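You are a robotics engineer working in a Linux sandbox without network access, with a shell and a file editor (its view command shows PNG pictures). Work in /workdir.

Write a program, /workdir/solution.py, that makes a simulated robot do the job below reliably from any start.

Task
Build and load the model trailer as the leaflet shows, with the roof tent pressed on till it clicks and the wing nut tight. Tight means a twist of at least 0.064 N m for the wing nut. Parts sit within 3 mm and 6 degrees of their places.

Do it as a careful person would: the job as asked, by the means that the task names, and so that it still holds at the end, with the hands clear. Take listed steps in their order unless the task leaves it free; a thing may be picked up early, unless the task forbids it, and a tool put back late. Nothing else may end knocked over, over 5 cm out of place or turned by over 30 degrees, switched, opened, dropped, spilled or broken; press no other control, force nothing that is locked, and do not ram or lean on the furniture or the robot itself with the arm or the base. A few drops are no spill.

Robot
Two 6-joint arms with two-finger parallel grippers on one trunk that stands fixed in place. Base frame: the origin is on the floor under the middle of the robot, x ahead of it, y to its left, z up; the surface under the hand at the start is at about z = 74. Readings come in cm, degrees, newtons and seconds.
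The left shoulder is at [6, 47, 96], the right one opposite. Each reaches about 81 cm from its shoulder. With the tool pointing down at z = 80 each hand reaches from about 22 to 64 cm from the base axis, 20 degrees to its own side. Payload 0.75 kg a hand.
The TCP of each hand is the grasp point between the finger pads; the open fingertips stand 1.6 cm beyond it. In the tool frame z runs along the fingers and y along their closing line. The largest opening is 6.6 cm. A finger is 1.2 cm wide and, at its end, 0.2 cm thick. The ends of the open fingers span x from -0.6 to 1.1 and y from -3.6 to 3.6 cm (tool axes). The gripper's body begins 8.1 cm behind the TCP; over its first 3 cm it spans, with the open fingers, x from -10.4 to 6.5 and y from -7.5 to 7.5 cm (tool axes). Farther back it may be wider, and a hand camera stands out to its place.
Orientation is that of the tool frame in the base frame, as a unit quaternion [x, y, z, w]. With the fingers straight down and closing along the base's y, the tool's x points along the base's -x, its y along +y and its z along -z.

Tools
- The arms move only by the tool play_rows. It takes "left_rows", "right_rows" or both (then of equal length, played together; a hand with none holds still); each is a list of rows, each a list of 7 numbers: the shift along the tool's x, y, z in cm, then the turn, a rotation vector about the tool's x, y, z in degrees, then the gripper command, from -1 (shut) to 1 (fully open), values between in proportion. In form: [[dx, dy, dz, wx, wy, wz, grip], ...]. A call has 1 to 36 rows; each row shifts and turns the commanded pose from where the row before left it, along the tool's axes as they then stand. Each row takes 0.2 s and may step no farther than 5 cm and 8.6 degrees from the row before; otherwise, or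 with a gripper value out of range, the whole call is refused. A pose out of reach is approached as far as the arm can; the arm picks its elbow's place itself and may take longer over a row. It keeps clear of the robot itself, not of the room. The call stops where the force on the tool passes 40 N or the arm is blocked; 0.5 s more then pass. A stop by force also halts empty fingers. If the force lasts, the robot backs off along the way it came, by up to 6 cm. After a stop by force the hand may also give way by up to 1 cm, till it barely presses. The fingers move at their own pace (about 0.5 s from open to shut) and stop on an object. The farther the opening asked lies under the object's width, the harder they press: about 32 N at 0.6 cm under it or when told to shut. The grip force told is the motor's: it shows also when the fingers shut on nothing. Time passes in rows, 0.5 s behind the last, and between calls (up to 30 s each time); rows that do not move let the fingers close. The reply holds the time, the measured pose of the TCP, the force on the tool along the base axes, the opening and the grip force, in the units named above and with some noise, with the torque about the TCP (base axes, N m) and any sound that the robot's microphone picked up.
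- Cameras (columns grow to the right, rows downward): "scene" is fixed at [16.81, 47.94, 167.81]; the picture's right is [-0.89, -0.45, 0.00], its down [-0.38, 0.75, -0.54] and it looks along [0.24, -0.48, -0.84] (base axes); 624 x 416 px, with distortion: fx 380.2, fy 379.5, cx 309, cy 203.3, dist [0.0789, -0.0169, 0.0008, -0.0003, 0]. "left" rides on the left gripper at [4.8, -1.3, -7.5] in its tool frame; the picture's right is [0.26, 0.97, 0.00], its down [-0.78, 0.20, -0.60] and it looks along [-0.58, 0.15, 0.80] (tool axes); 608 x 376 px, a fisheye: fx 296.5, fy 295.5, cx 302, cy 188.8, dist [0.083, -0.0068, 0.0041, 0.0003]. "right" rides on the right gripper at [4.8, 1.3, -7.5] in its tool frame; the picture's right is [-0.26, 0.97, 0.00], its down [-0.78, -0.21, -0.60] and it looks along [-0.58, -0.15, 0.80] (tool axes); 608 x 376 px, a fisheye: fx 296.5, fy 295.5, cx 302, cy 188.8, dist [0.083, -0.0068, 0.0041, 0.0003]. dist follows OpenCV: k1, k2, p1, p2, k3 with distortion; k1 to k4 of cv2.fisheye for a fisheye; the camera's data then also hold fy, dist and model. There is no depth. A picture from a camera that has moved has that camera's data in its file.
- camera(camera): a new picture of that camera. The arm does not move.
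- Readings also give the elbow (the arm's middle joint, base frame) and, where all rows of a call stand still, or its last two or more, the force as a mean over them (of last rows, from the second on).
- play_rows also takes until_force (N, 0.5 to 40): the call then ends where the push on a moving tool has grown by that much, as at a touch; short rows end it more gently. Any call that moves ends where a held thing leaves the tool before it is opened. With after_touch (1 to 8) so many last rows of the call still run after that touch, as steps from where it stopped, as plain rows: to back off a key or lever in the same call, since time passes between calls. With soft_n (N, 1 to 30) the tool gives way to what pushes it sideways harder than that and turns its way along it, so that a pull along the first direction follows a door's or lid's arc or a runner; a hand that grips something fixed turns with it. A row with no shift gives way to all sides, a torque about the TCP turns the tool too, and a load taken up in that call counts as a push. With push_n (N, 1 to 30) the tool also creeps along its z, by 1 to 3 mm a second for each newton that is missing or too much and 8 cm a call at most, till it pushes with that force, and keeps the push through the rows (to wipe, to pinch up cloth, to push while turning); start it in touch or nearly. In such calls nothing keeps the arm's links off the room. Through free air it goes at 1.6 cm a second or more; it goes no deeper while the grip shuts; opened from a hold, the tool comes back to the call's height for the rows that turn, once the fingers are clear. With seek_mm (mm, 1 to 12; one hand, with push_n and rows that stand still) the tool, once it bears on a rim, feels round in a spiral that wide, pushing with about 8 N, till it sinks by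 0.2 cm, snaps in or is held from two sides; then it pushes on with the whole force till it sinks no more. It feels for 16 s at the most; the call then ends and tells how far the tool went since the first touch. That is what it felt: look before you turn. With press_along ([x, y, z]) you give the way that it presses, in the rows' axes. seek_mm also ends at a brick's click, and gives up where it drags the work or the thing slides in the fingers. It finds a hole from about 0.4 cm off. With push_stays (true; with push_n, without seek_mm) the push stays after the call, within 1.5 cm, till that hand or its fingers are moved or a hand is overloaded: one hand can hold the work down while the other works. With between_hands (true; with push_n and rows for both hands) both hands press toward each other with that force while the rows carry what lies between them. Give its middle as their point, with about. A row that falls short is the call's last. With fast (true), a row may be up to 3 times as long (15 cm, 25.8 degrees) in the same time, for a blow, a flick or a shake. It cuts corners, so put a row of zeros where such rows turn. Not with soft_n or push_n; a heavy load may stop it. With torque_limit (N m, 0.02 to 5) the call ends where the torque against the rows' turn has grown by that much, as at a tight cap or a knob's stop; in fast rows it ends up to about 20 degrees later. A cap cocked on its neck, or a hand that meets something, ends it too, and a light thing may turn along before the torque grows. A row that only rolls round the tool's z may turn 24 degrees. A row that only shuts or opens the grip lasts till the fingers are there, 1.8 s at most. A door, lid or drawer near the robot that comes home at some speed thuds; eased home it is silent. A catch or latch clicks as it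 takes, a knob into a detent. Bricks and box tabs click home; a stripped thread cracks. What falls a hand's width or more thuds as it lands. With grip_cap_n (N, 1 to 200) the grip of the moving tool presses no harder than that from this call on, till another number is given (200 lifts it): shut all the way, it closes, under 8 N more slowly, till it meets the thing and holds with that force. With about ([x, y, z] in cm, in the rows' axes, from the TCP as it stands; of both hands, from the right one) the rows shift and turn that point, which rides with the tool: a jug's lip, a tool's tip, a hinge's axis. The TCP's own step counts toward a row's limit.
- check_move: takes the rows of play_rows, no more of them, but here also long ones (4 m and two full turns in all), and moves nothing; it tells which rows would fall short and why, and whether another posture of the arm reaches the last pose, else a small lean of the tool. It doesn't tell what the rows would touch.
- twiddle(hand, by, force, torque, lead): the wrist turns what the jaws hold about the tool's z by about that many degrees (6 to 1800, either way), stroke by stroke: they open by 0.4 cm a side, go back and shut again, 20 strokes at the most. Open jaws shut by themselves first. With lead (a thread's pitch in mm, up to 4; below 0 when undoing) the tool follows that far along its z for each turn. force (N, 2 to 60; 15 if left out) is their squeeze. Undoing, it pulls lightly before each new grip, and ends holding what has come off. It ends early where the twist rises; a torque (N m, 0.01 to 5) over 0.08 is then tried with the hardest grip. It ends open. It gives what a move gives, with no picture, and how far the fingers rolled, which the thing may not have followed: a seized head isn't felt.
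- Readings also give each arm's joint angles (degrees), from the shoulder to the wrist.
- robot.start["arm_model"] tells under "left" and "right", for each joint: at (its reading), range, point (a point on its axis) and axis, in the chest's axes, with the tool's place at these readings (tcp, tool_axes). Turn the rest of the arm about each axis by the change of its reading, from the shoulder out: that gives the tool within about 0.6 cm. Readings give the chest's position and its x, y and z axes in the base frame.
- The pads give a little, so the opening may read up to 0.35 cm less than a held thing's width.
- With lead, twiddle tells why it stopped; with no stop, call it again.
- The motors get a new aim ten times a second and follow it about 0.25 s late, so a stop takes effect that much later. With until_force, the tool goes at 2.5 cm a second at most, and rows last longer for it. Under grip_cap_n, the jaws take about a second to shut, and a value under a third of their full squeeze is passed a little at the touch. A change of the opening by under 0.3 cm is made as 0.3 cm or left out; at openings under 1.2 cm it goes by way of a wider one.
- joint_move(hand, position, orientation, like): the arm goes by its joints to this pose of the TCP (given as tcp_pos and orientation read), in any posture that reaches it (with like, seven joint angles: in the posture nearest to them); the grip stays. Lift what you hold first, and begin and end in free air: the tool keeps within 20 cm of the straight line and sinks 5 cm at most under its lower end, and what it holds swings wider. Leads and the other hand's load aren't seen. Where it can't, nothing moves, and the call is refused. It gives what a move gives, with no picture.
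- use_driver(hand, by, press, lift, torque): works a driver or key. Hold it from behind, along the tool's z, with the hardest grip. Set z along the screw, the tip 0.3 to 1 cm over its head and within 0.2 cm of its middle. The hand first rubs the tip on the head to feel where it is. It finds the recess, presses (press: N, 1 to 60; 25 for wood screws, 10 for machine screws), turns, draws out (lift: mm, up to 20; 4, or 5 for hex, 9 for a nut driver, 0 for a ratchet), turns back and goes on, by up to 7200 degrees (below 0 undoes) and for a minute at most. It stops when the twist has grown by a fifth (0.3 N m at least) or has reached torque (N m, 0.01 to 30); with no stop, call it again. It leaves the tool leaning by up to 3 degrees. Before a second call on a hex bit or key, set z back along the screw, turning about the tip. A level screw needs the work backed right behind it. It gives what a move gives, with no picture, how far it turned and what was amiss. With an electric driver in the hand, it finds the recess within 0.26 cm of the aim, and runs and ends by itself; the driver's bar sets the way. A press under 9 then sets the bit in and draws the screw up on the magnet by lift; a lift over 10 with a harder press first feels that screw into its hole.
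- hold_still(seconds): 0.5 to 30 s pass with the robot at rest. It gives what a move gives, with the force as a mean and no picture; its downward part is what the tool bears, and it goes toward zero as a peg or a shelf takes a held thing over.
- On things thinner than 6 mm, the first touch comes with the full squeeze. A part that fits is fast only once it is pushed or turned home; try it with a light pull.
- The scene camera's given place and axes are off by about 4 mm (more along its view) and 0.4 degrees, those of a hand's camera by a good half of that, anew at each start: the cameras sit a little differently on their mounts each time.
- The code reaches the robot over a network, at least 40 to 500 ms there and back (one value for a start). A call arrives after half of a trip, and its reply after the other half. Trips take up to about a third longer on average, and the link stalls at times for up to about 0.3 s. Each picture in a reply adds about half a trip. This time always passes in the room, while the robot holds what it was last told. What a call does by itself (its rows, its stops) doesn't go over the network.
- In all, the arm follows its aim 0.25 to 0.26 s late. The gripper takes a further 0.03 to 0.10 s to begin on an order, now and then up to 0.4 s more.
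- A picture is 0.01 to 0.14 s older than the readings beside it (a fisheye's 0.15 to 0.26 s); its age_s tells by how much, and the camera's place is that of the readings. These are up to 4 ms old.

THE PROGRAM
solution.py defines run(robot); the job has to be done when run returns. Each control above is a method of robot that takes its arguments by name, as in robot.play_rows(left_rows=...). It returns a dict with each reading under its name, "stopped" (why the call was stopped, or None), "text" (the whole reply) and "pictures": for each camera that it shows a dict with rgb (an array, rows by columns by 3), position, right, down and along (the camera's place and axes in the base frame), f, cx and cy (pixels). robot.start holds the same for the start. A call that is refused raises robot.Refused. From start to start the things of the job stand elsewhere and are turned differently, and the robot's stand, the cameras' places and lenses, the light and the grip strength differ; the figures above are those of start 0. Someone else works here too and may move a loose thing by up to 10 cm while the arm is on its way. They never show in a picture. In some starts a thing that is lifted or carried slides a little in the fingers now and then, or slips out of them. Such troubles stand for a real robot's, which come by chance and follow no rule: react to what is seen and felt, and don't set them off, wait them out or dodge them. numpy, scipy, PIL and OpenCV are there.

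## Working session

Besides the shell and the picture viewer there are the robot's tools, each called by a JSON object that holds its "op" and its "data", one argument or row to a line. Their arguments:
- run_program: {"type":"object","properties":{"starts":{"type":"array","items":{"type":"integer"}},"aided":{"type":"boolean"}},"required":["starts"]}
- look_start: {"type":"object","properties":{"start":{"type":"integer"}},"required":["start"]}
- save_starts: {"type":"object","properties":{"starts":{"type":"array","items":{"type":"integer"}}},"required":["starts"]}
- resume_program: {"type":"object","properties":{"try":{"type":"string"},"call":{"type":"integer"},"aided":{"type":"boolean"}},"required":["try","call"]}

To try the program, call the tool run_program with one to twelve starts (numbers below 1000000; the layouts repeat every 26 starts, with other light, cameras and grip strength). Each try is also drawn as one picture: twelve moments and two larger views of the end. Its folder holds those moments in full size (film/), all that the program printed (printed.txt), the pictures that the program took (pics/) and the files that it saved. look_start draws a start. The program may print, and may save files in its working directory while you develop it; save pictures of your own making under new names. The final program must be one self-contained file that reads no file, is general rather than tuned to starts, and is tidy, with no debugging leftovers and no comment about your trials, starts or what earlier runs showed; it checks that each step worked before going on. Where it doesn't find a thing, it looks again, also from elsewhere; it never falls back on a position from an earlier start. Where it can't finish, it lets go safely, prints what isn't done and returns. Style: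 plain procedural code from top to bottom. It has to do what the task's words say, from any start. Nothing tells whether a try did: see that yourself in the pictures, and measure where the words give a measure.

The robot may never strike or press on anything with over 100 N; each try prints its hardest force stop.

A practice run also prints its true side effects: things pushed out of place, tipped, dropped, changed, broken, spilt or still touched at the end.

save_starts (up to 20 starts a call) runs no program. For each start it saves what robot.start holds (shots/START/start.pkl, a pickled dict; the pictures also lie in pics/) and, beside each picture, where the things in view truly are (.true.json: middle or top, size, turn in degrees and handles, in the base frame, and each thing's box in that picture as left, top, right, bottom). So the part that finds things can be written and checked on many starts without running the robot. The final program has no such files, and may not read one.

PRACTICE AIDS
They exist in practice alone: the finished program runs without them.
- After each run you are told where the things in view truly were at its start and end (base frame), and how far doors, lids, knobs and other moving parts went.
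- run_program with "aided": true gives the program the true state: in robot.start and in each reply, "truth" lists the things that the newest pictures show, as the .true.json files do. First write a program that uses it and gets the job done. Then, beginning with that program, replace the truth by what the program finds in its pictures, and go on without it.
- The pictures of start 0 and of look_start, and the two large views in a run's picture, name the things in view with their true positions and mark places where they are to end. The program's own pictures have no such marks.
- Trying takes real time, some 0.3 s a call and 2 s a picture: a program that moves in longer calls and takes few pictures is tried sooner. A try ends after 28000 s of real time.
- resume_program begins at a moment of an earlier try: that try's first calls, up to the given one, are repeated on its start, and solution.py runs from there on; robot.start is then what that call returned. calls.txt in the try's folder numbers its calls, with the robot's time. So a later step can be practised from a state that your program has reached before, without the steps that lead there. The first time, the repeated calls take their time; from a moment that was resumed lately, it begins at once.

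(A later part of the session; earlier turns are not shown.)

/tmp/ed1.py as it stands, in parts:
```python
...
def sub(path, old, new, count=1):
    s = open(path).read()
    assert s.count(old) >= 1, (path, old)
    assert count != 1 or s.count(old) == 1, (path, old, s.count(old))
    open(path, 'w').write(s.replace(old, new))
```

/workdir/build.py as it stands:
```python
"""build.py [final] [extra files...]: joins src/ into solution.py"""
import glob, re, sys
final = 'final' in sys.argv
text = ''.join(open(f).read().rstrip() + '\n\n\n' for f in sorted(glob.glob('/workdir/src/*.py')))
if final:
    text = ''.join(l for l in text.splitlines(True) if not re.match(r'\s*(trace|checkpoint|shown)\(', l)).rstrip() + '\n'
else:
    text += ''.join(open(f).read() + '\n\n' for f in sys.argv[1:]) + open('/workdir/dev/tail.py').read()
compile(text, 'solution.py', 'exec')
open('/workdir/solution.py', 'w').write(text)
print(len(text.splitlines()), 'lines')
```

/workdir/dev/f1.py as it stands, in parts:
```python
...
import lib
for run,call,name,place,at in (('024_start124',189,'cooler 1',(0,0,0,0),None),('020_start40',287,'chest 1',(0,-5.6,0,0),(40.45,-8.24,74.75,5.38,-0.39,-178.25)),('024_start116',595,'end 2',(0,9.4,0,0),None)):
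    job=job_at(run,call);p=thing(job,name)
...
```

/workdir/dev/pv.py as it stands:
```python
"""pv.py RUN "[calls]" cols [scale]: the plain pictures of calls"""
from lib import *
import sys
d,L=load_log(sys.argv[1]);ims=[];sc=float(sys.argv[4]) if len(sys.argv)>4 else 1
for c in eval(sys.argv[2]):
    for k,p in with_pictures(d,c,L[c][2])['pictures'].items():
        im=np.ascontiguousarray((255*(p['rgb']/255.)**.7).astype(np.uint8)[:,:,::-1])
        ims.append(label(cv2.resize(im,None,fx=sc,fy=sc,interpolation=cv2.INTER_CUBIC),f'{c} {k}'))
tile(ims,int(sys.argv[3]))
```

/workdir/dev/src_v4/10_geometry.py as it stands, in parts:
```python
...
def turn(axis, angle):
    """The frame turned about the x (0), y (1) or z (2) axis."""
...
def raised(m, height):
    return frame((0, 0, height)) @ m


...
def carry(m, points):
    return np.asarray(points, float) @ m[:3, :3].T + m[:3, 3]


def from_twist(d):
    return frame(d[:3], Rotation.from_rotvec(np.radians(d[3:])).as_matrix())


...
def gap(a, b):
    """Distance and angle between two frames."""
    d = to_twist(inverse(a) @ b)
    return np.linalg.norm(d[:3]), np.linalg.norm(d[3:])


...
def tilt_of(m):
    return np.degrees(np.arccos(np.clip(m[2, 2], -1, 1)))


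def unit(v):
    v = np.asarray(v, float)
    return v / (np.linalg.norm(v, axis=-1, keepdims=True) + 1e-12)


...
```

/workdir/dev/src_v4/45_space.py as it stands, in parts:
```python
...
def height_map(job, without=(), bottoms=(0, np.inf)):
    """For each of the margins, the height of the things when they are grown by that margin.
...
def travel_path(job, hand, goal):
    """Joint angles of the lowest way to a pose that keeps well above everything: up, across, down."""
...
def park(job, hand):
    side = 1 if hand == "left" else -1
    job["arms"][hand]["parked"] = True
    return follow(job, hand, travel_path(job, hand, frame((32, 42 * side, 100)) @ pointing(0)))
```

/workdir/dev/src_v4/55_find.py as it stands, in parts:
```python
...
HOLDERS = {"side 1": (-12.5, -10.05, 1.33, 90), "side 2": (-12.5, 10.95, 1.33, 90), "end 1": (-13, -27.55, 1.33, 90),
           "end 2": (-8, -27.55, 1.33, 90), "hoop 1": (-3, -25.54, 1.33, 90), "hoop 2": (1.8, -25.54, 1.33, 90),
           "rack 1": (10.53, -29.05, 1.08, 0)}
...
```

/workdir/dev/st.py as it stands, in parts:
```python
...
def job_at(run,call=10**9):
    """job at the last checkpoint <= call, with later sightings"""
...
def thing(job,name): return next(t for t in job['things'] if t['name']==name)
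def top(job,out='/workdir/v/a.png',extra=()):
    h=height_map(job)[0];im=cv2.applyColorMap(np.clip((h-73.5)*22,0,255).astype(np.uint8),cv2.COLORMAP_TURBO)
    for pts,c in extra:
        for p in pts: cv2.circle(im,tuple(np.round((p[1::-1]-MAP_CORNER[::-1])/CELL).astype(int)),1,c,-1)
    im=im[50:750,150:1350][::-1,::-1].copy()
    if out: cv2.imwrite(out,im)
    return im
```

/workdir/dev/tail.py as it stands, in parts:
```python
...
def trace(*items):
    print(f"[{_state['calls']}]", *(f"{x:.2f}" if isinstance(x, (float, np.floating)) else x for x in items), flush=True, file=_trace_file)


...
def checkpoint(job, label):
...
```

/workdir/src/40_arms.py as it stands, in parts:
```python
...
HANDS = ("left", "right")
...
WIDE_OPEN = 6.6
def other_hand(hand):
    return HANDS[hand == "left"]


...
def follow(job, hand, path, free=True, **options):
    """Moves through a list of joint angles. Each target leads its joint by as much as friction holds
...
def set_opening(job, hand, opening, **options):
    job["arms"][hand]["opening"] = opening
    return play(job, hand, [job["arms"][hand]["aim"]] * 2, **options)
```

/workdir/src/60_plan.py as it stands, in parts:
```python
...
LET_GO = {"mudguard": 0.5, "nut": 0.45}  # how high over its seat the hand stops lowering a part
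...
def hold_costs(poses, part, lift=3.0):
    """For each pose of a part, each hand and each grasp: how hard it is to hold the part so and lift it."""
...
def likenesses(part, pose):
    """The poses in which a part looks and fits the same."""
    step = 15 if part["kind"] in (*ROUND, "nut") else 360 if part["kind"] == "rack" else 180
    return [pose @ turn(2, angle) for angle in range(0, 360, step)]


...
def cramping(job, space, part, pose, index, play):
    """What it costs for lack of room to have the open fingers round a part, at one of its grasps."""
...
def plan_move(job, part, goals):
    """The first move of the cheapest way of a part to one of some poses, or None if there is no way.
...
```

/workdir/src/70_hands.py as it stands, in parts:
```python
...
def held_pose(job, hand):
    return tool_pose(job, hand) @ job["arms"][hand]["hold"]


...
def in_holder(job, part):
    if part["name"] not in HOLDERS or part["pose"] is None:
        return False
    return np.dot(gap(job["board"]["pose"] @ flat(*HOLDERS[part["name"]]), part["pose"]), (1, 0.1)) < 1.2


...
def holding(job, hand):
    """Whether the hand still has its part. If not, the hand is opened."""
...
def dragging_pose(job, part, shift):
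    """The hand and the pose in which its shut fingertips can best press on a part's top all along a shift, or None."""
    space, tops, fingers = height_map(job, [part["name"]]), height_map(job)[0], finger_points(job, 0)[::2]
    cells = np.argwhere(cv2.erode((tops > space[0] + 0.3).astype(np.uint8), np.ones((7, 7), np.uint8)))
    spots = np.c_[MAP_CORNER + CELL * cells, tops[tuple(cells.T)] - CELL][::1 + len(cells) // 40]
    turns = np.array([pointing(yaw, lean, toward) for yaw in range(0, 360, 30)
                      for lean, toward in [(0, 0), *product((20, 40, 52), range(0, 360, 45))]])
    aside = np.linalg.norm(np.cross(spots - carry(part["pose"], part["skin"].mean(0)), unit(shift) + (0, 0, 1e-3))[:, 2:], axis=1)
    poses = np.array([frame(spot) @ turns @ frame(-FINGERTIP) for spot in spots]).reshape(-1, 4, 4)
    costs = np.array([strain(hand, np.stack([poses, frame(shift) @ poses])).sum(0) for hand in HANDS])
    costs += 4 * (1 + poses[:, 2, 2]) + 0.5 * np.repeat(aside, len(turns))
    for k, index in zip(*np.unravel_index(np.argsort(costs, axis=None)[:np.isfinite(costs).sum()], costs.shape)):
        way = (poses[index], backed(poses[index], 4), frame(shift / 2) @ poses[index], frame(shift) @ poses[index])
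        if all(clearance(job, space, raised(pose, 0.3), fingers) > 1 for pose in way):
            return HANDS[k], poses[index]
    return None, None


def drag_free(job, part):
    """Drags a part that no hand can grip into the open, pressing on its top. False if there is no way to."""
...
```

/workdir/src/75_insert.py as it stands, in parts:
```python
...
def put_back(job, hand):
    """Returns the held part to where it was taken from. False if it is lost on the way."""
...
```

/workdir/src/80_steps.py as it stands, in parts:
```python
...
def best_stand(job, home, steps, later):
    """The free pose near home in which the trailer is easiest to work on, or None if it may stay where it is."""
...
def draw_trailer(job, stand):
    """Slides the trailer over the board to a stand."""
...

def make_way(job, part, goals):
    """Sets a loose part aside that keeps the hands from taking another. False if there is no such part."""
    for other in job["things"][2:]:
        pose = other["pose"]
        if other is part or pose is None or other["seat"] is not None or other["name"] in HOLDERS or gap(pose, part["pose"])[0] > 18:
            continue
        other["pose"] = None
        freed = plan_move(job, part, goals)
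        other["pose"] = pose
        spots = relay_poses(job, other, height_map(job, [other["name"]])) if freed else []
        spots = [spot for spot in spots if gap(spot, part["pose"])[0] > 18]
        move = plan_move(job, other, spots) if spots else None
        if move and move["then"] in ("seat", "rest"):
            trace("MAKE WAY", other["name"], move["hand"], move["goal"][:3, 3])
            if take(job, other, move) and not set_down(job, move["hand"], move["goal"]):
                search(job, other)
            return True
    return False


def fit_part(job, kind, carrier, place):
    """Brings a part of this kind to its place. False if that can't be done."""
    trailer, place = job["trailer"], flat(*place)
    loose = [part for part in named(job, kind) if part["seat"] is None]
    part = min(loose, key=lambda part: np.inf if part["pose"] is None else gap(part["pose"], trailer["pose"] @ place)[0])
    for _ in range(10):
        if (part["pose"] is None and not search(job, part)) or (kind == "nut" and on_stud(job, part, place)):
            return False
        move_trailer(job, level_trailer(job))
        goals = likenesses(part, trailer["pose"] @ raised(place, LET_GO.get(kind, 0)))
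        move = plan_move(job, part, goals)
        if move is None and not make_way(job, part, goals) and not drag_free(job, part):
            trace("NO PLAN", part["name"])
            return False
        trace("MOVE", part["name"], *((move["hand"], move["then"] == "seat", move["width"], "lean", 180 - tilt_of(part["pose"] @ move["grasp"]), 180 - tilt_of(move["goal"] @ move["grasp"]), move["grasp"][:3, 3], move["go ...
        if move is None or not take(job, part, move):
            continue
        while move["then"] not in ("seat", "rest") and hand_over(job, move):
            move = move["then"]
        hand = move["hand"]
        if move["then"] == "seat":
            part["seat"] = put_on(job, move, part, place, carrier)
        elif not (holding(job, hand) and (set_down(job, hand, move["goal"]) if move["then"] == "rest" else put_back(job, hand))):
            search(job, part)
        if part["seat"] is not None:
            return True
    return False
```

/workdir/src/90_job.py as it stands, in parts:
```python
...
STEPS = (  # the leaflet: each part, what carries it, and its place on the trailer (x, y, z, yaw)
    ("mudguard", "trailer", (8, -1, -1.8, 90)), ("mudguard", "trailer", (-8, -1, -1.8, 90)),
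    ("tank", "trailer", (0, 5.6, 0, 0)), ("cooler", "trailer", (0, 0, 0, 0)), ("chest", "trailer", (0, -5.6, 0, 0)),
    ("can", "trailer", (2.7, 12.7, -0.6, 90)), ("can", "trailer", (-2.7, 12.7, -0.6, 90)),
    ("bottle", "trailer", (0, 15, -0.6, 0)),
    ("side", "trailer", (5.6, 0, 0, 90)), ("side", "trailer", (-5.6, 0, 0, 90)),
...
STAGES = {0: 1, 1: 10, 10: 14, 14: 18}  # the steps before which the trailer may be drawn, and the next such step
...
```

```bash
cd /workdir/dev; sed -i "s/(0,0,0,0),None),('020/(0,0,0,0),(73.65,18.36,73.9,0,0,87.57)),('020/; s/(0,9.4,0,0),None))/(0,9.4,0,0),(38.78,-30.14,76.19,77.43,73.16,67.48)))/" f1.py; python3 f1.py; python3 pv.py 024_start116 "[591,593,597]" 3 0.9
```

```text
024_start124 cooler 1 [73.65 18.36 73.9   0.    0.   87.57]
 plan None 0.1
 make way False 0.1
 spots 12 [[-3.0, 5.2], [-1.4, 7.9], [-2.0, 3.5], [1.4, 7.9]] 0.4 inf
   [-3.   5.2  0. ] left 40.0 0.1
  plan 5.81 [2, 0] 0
   then ('left', 'rest')
020_start40 chest 1 [  40.45   -8.24   74.75    5.38   -0.39 -178.25]
 plan None 0.2
 make way False 0.0
 spots 12 [[-3.1, 2.6], [-1.4, 7.9], [-2.1, 11.8], [1.4, 7.9]] 0.8 inf
   [-3.06  2.57  0.  ] right 0.0 0.1
  plan 0.31 [0] 0
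   then ('right', 'seat')
024_start116 end 2 [ 38.78 -30.14  76.19  77.43  73.16  67.48]
 plan None 0.2
 make way False 0.1
 spots 0 [] 0.1 inf
```

```bash
cd /workdir/dev; cat > f2.py <<'EOF'
from st import *
import lib
job=job_at('024_start124',189);p=thing(job,'cooler 1');p['pose']=from_twist(np.array((73.65,18.36,73.9,0,0,87.57)))
goals=likenesses(p,job['trailer']['pose'])
for o in job['things'][2:]:
    if o is not p and o['pose'] is not None and gap(o['pose'],p['pose'])[0]<25:
        keep,o['pose']=o['pose'],None
        print(o['name'],keep[:3,3],gap(keep,p['pose'])[0],bool(plan_move(job,p,goals)));o['pose']=keep
c=hold_costs([p['pose']],p)[0]
print(np.isfinite(c).sum(1))
sp=height_map(job,['cooler 1'])
for k in np.argsort(c[0])[:np.isfinite(c[0]).sum()]:
    print(k,c[0,k].round(2),p['grasps']['widths'][k],round(180-tilt_of(p['pose']@p['grasps']['poses'][k])),cramping(job,sp,p,p['pose'],k,0.8))
a=top(job,None)
job=job_at('024_start116',595);p=thing(job,'end 2');p['pose']=from_twist(np.array((38.78,-30.14,76.19,77.43,73.16,67.48)))
print(p['pose'].round(2))
c=hold_costs([p['pose']],p)[0].min(0)
sp=height_map(job,['end 2'])
print(np.isfinite(c).sum())
print([(round(float(c[k]),1),cramping(job,sp,p,p['pose'],k,0.8)) for k in np.argsort(c)[:np.isfinite(c).sum()]][:200])
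b=top(job,None)
cv2.imwrite('/workdir/v/b.png',np.vstack([a[:500],b[200:]]))
EOF
python3 f2.py
```

```text
chest 1 [62.08 19.65 74.68] 11.670969136498597 False
can 1 [54.17 28.49 74.59] 21.96869920599601 False
bottle 1 [54.01 22.63 74.58] 20.111533253875447 False
[0 0]
[[  0.01   0.13   0.99  38.78]
 [  1.    -0.05  -0.   -30.14]
 [  0.05   0.99  -0.13  76.19]
 [  0.     0.     0.     1.  ]]
152
[(2.1, inf), (2.1, inf), (2.1, inf), (2.1, inf), (2.1, inf), (2.1, inf), (2.1, inf), (2.1, inf), (2.2, inf), (2.2, inf), (2.2, inf), (2.2, inf), (2.2, inf), (2.2, inf), (2.2, inf), (2.2, inf), (2.3, inf), (2.3, inf), (2.3, inf), (2.3, inf), (2.3, inf), (2.3, inf), (2.3, inf), (2.3, inf), (2.3, inf), (2.3, inf), (2.3, inf), (2.3, inf), (2.4, inf), (2.4, inf), (2.4, inf), (2.4, inf), (2.4, inf), (2.4, inf), (2.4, inf), (2.4, inf), (2.5, inf), (2.5, inf), (2.5, inf), (2.5, inf), (2.5, inf), (2.5, inf), (2.5, inf), (2.5, inf), (2.6, inf), (2.6, inf), (2.6, inf), (2.6, inf), (2.6, inf), (2.6, inf), (2.6, inf), (2.6, inf), (2.6, inf), (2.6, inf), (2.6, inf), (2.6, inf), (2.6, inf), (2.6, inf), (2.6, inf), (2.6, inf), (2.7, inf), (2.7, inf), (2.7, inf), (2.7, inf), (2.7, inf), (2.7, inf), (2.7, inf), (2.7, inf), (2.8, inf), (2.8, inf), (2.8, inf), (2.8, inf), (2.8, inf), (2.8, inf), (2.8, inf), (2.8, inf), (2.8, inf), (2.8, inf), (2.8, inf), (2.8, inf), (2.8, inf), (2.8, inf), (2.8, inf), (2.8, inf), (2.8, inf), (2.8, inf), (2.9, inf), (2.9, inf), (2.9, inf), (2.9, inf), (2.9, inf), (2.9, inf), (2.9, inf), (2.9, inf), (2.9, inf), (2.9, inf), (3.0, inf), (3.0, inf), (3.0, inf), (3.0, inf), (3.0, inf), (3.0, inf), (3.0, inf), (3.0, inf), (3.0, inf), (3.0, inf), (3.0, inf), (3.0, inf), (3.1, inf), (3.1, inf), (3.1, inf), (3.1, inf), (3.1, inf), (3.1, inf), (3.1, inf), (3.1, inf), (3.2, inf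), (3.2, inf), (3.2, inf), (3.2, inf), (3.3, inf), (3.3, inf), (3.3, inf), (3.3, inf), (3.3, inf), (3.3, inf), (3.3, inf), (3.3, inf), (3.3, inf), (3.4, inf), (3.4, inf), (3.4, inf), (3.4, inf), (3.5, inf), (3.5, inf), (3.5, inf), (3.5, inf), (3.5, inf), (3.5, inf), (3.6, inf), (3.7, inf), (3.7, inf), (3.7, inf), (3.7, inf), (3.7, inf), (3.7, inf), (3.8, inf), (3.8, inf), (3.8, inf), (4.0, inf), (4.0, inf), (4.1, inf)]
```

View /workdir/v/a.png

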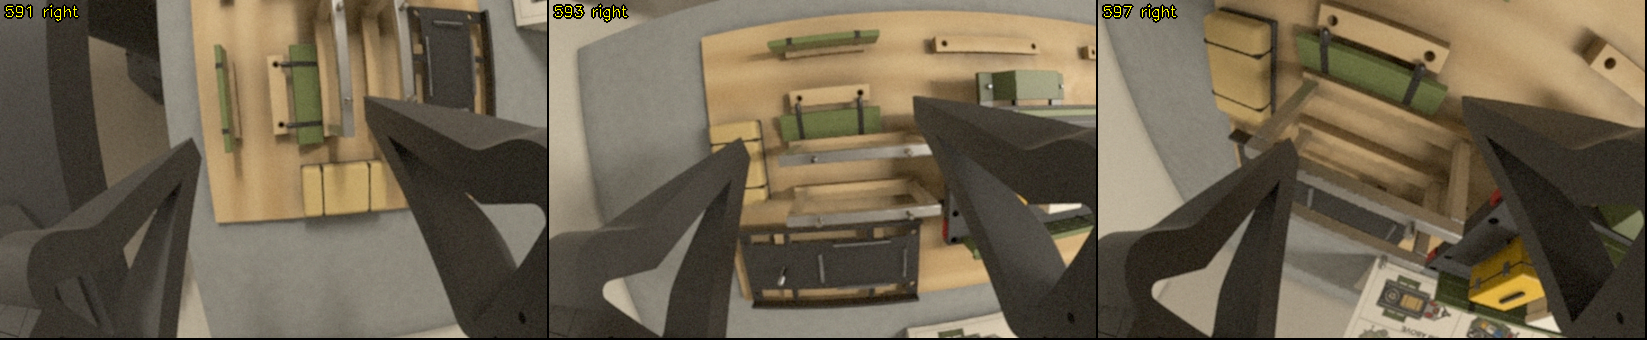

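```bash
cd /workdir; cat > /tmp/e.py <<'EOF'
exec(open('/tmp/ed1.py').read())
H, I, S, A, P, J = ('src/' + n for n in ('70_hands.py', '75_insert.py', '80_steps.py', '40_arms.py', '60_plan.py', '90_job.py'))
s = open(S).read()
s = s[:s.index('def make_way(')] + s[s.index('def fit_part('):]
open(S, 'w').write(s)
sub(S, '''        goals = likenesses(part, trailer["pose"] @ raised(place, LET_GO.get(kind, 0)))
        move = plan_move(job, part, goals)
        if move is None and not make_way(job, part, goals) and not drag_free(job, part):
''', '''        move = plan_move(job, part, likenesses(part, trailer["pose"] @ raised(place, LET_GO.get(kind, 0))))
        if move is None and not drag_free(job, part):
''')
sub(H, '''    aside = np.linalg.norm(np.cross(spots - carry(part["pose"], part["skin"].mean(0)), unit(shift) + (0, 0, 1e-3))[:, 2:], axis=1)
''', '''    points = carry(part["pose"], part["skin"])
    ahead, aside, _ = carry(turn(2, -np.degrees(np.arctan2(shift[1], shift[0]))), spots - points.mean(0)).T
    unsteady = 0.5 * np.abs(aside) + 0.3 * max(0, np.ptp(points[:, 2]) - 2) * ahead
''')
sub(H, '0.5 * np.repeat(aside, len(turns))', 'np.repeat(unsteady, len(turns))')
EOF
python3 /tmp/e.py && python3 build.py; cd dev; sed -i '/make_way/d;/lib.take=/d' f1.py; python3 f1.py; cd ..; grep -h "LOST" runs/02[0-4]*/trace.txt; cat runs/024_start124/printed.txt
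```

```text
2673 lines
024_start124 cooler 1 [73.65 18.36 73.9   0.    0.   87.57]
 plan None 0.2
 spots 12 [[-3.0, 5.2], [-1.4, 7.9], [-2.0, 3.5], [1.4, 7.9]] 0.4 inf
   [-3.   5.2  0. ] left 52.0 0.1
  plan 5.81 [2, 0] 0
   then ('left', 'rest')
020_start40 chest 1 [  40.45   -8.24   74.75    5.38   -0.39 -178.25]
 plan None 0.2
 spots 12 [[-3.1, 2.6], [-1.4, 7.9], [-2.1, 11.8], [1.4, 7.9]] 0.8 inf
   [-3.06  2.57  0.  ] right 19.99999999999997 0.1
  plan 0.31 [0] 0
   then ('right', 'seat')
024_start116 end 2 [ 38.78 -30.14  76.19  77.43  73.16  67.48]
 plan None 0.2
 spots 0 [] 0.1 inf
[780]    LOST hoop 1 0.01 0.79 [ 46.72 -18.05  88.51]
[774]    LOST hoop 1 0.28 0.78 [ 47.36 -18.72  89.4 ]
[655]    LOST rack 1 0.00 0.43 [ 50.54 -36.78  89.44]
[1022]    LOST hoop 2 0.22 0.78 [ 55.86 -18.37  89.07]
[963]    LOST hoop 2 0.00 0.80 [ 55.96 -22.06  94.89]
[64]    LOST mudguard 2 0.00 2.48 [40.31 14.56 84.36]
began 12:39:53
Not done: cooler, chest, can, can, bottle, side, side, end, end, hoop, hoop, rack, wheel, tent, nut
ended 12:56:29 calls 203 real 995 in robot 549 cpu 155
```

```bash
cd /workdir; cat > dev/x_drop.py <<'EOF'
# ---- dev: forced drops ----
import os as _os
_START = int(_os.getcwd().split("start")[-1])
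_SETS = {0: [0, 1, 2, 3, 4, 5, 7], 1: [8, 9, 10, 11, 12], 2: [12, 13, 14, 15, 16, 17]}
_pending = {"kind": None}
_travel = travel
_rng = np.random.default_rng(_START)


def travel(job, hand, goal):
    arm = job["arms"][hand]
    if not (arm["load"] and arm["load"]["kind"] == _pending["kind"]):
        return _travel(job, hand, goal)
    _pending["kind"] = None
    if not job["arms"][other_hand(hand)]["parked"]:
        park(job, other_hand(hand))
    arm["parked"] = False
    path = travel_path(job, hand, goal)
    follow(job, hand, path[:max(1, int(len(path) * _rng.uniform(0.15, 1.05)))])
    trace("FORCED DROP", arm["load"]["name"], held_pose(job, hand)[:3, 3])
    set_opening(job, hand, min(WIDE_OPEN, arm["held"] + 1.2))
    set_opening(job, hand, 0)
    return False


def build(job):
    stage = None
    for number in _SETS[_START % 3]:
        checkpoint(job, number)
        now = max(k for k in STAGES if k <= number)
        if now != stage:
            stage = now
            stand = best_stand(job, job["home"], STEPS[now:STAGES[now]], STEPS[STAGES[now]:])
            if stand is not None:
                draw_trailer(job, stand)
        _pending["kind"] = None if number == 0 else STEPS[number][0]
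        done = fit_part(job, *STEPS[number])
        trace("RESULT", number, STEPS[number][0], done)
        print(number, STEPS[number][0], done, end="; ")
        for hand in HANDS:
            if holding(job, hand):
                put_back(job, hand)
        if not done and number in (12, 13, 14, 15) and _START % 3 == 2:
            break
        if not done:
            for part in named(job, STEPS[number][0]):
                if part["seat"] is None and (part["name"] not in HOLDERS or not in_holder(job, part)) and part["kind"] in ("side", "end"):
                    part["kind"] = part["kind"]
                    _bad.append(part["name"])
    checkpoint(job, 18)


_bad = []
_named = named


def named(job, kind):
    return [thing for thing in _named(job, kind) if thing["name"] not in _bad] or _named(job, kind)
EOF
python3 build.py dev/x_drop.py; cp -r src dev/src_v5
```

```text
2733 lines
```

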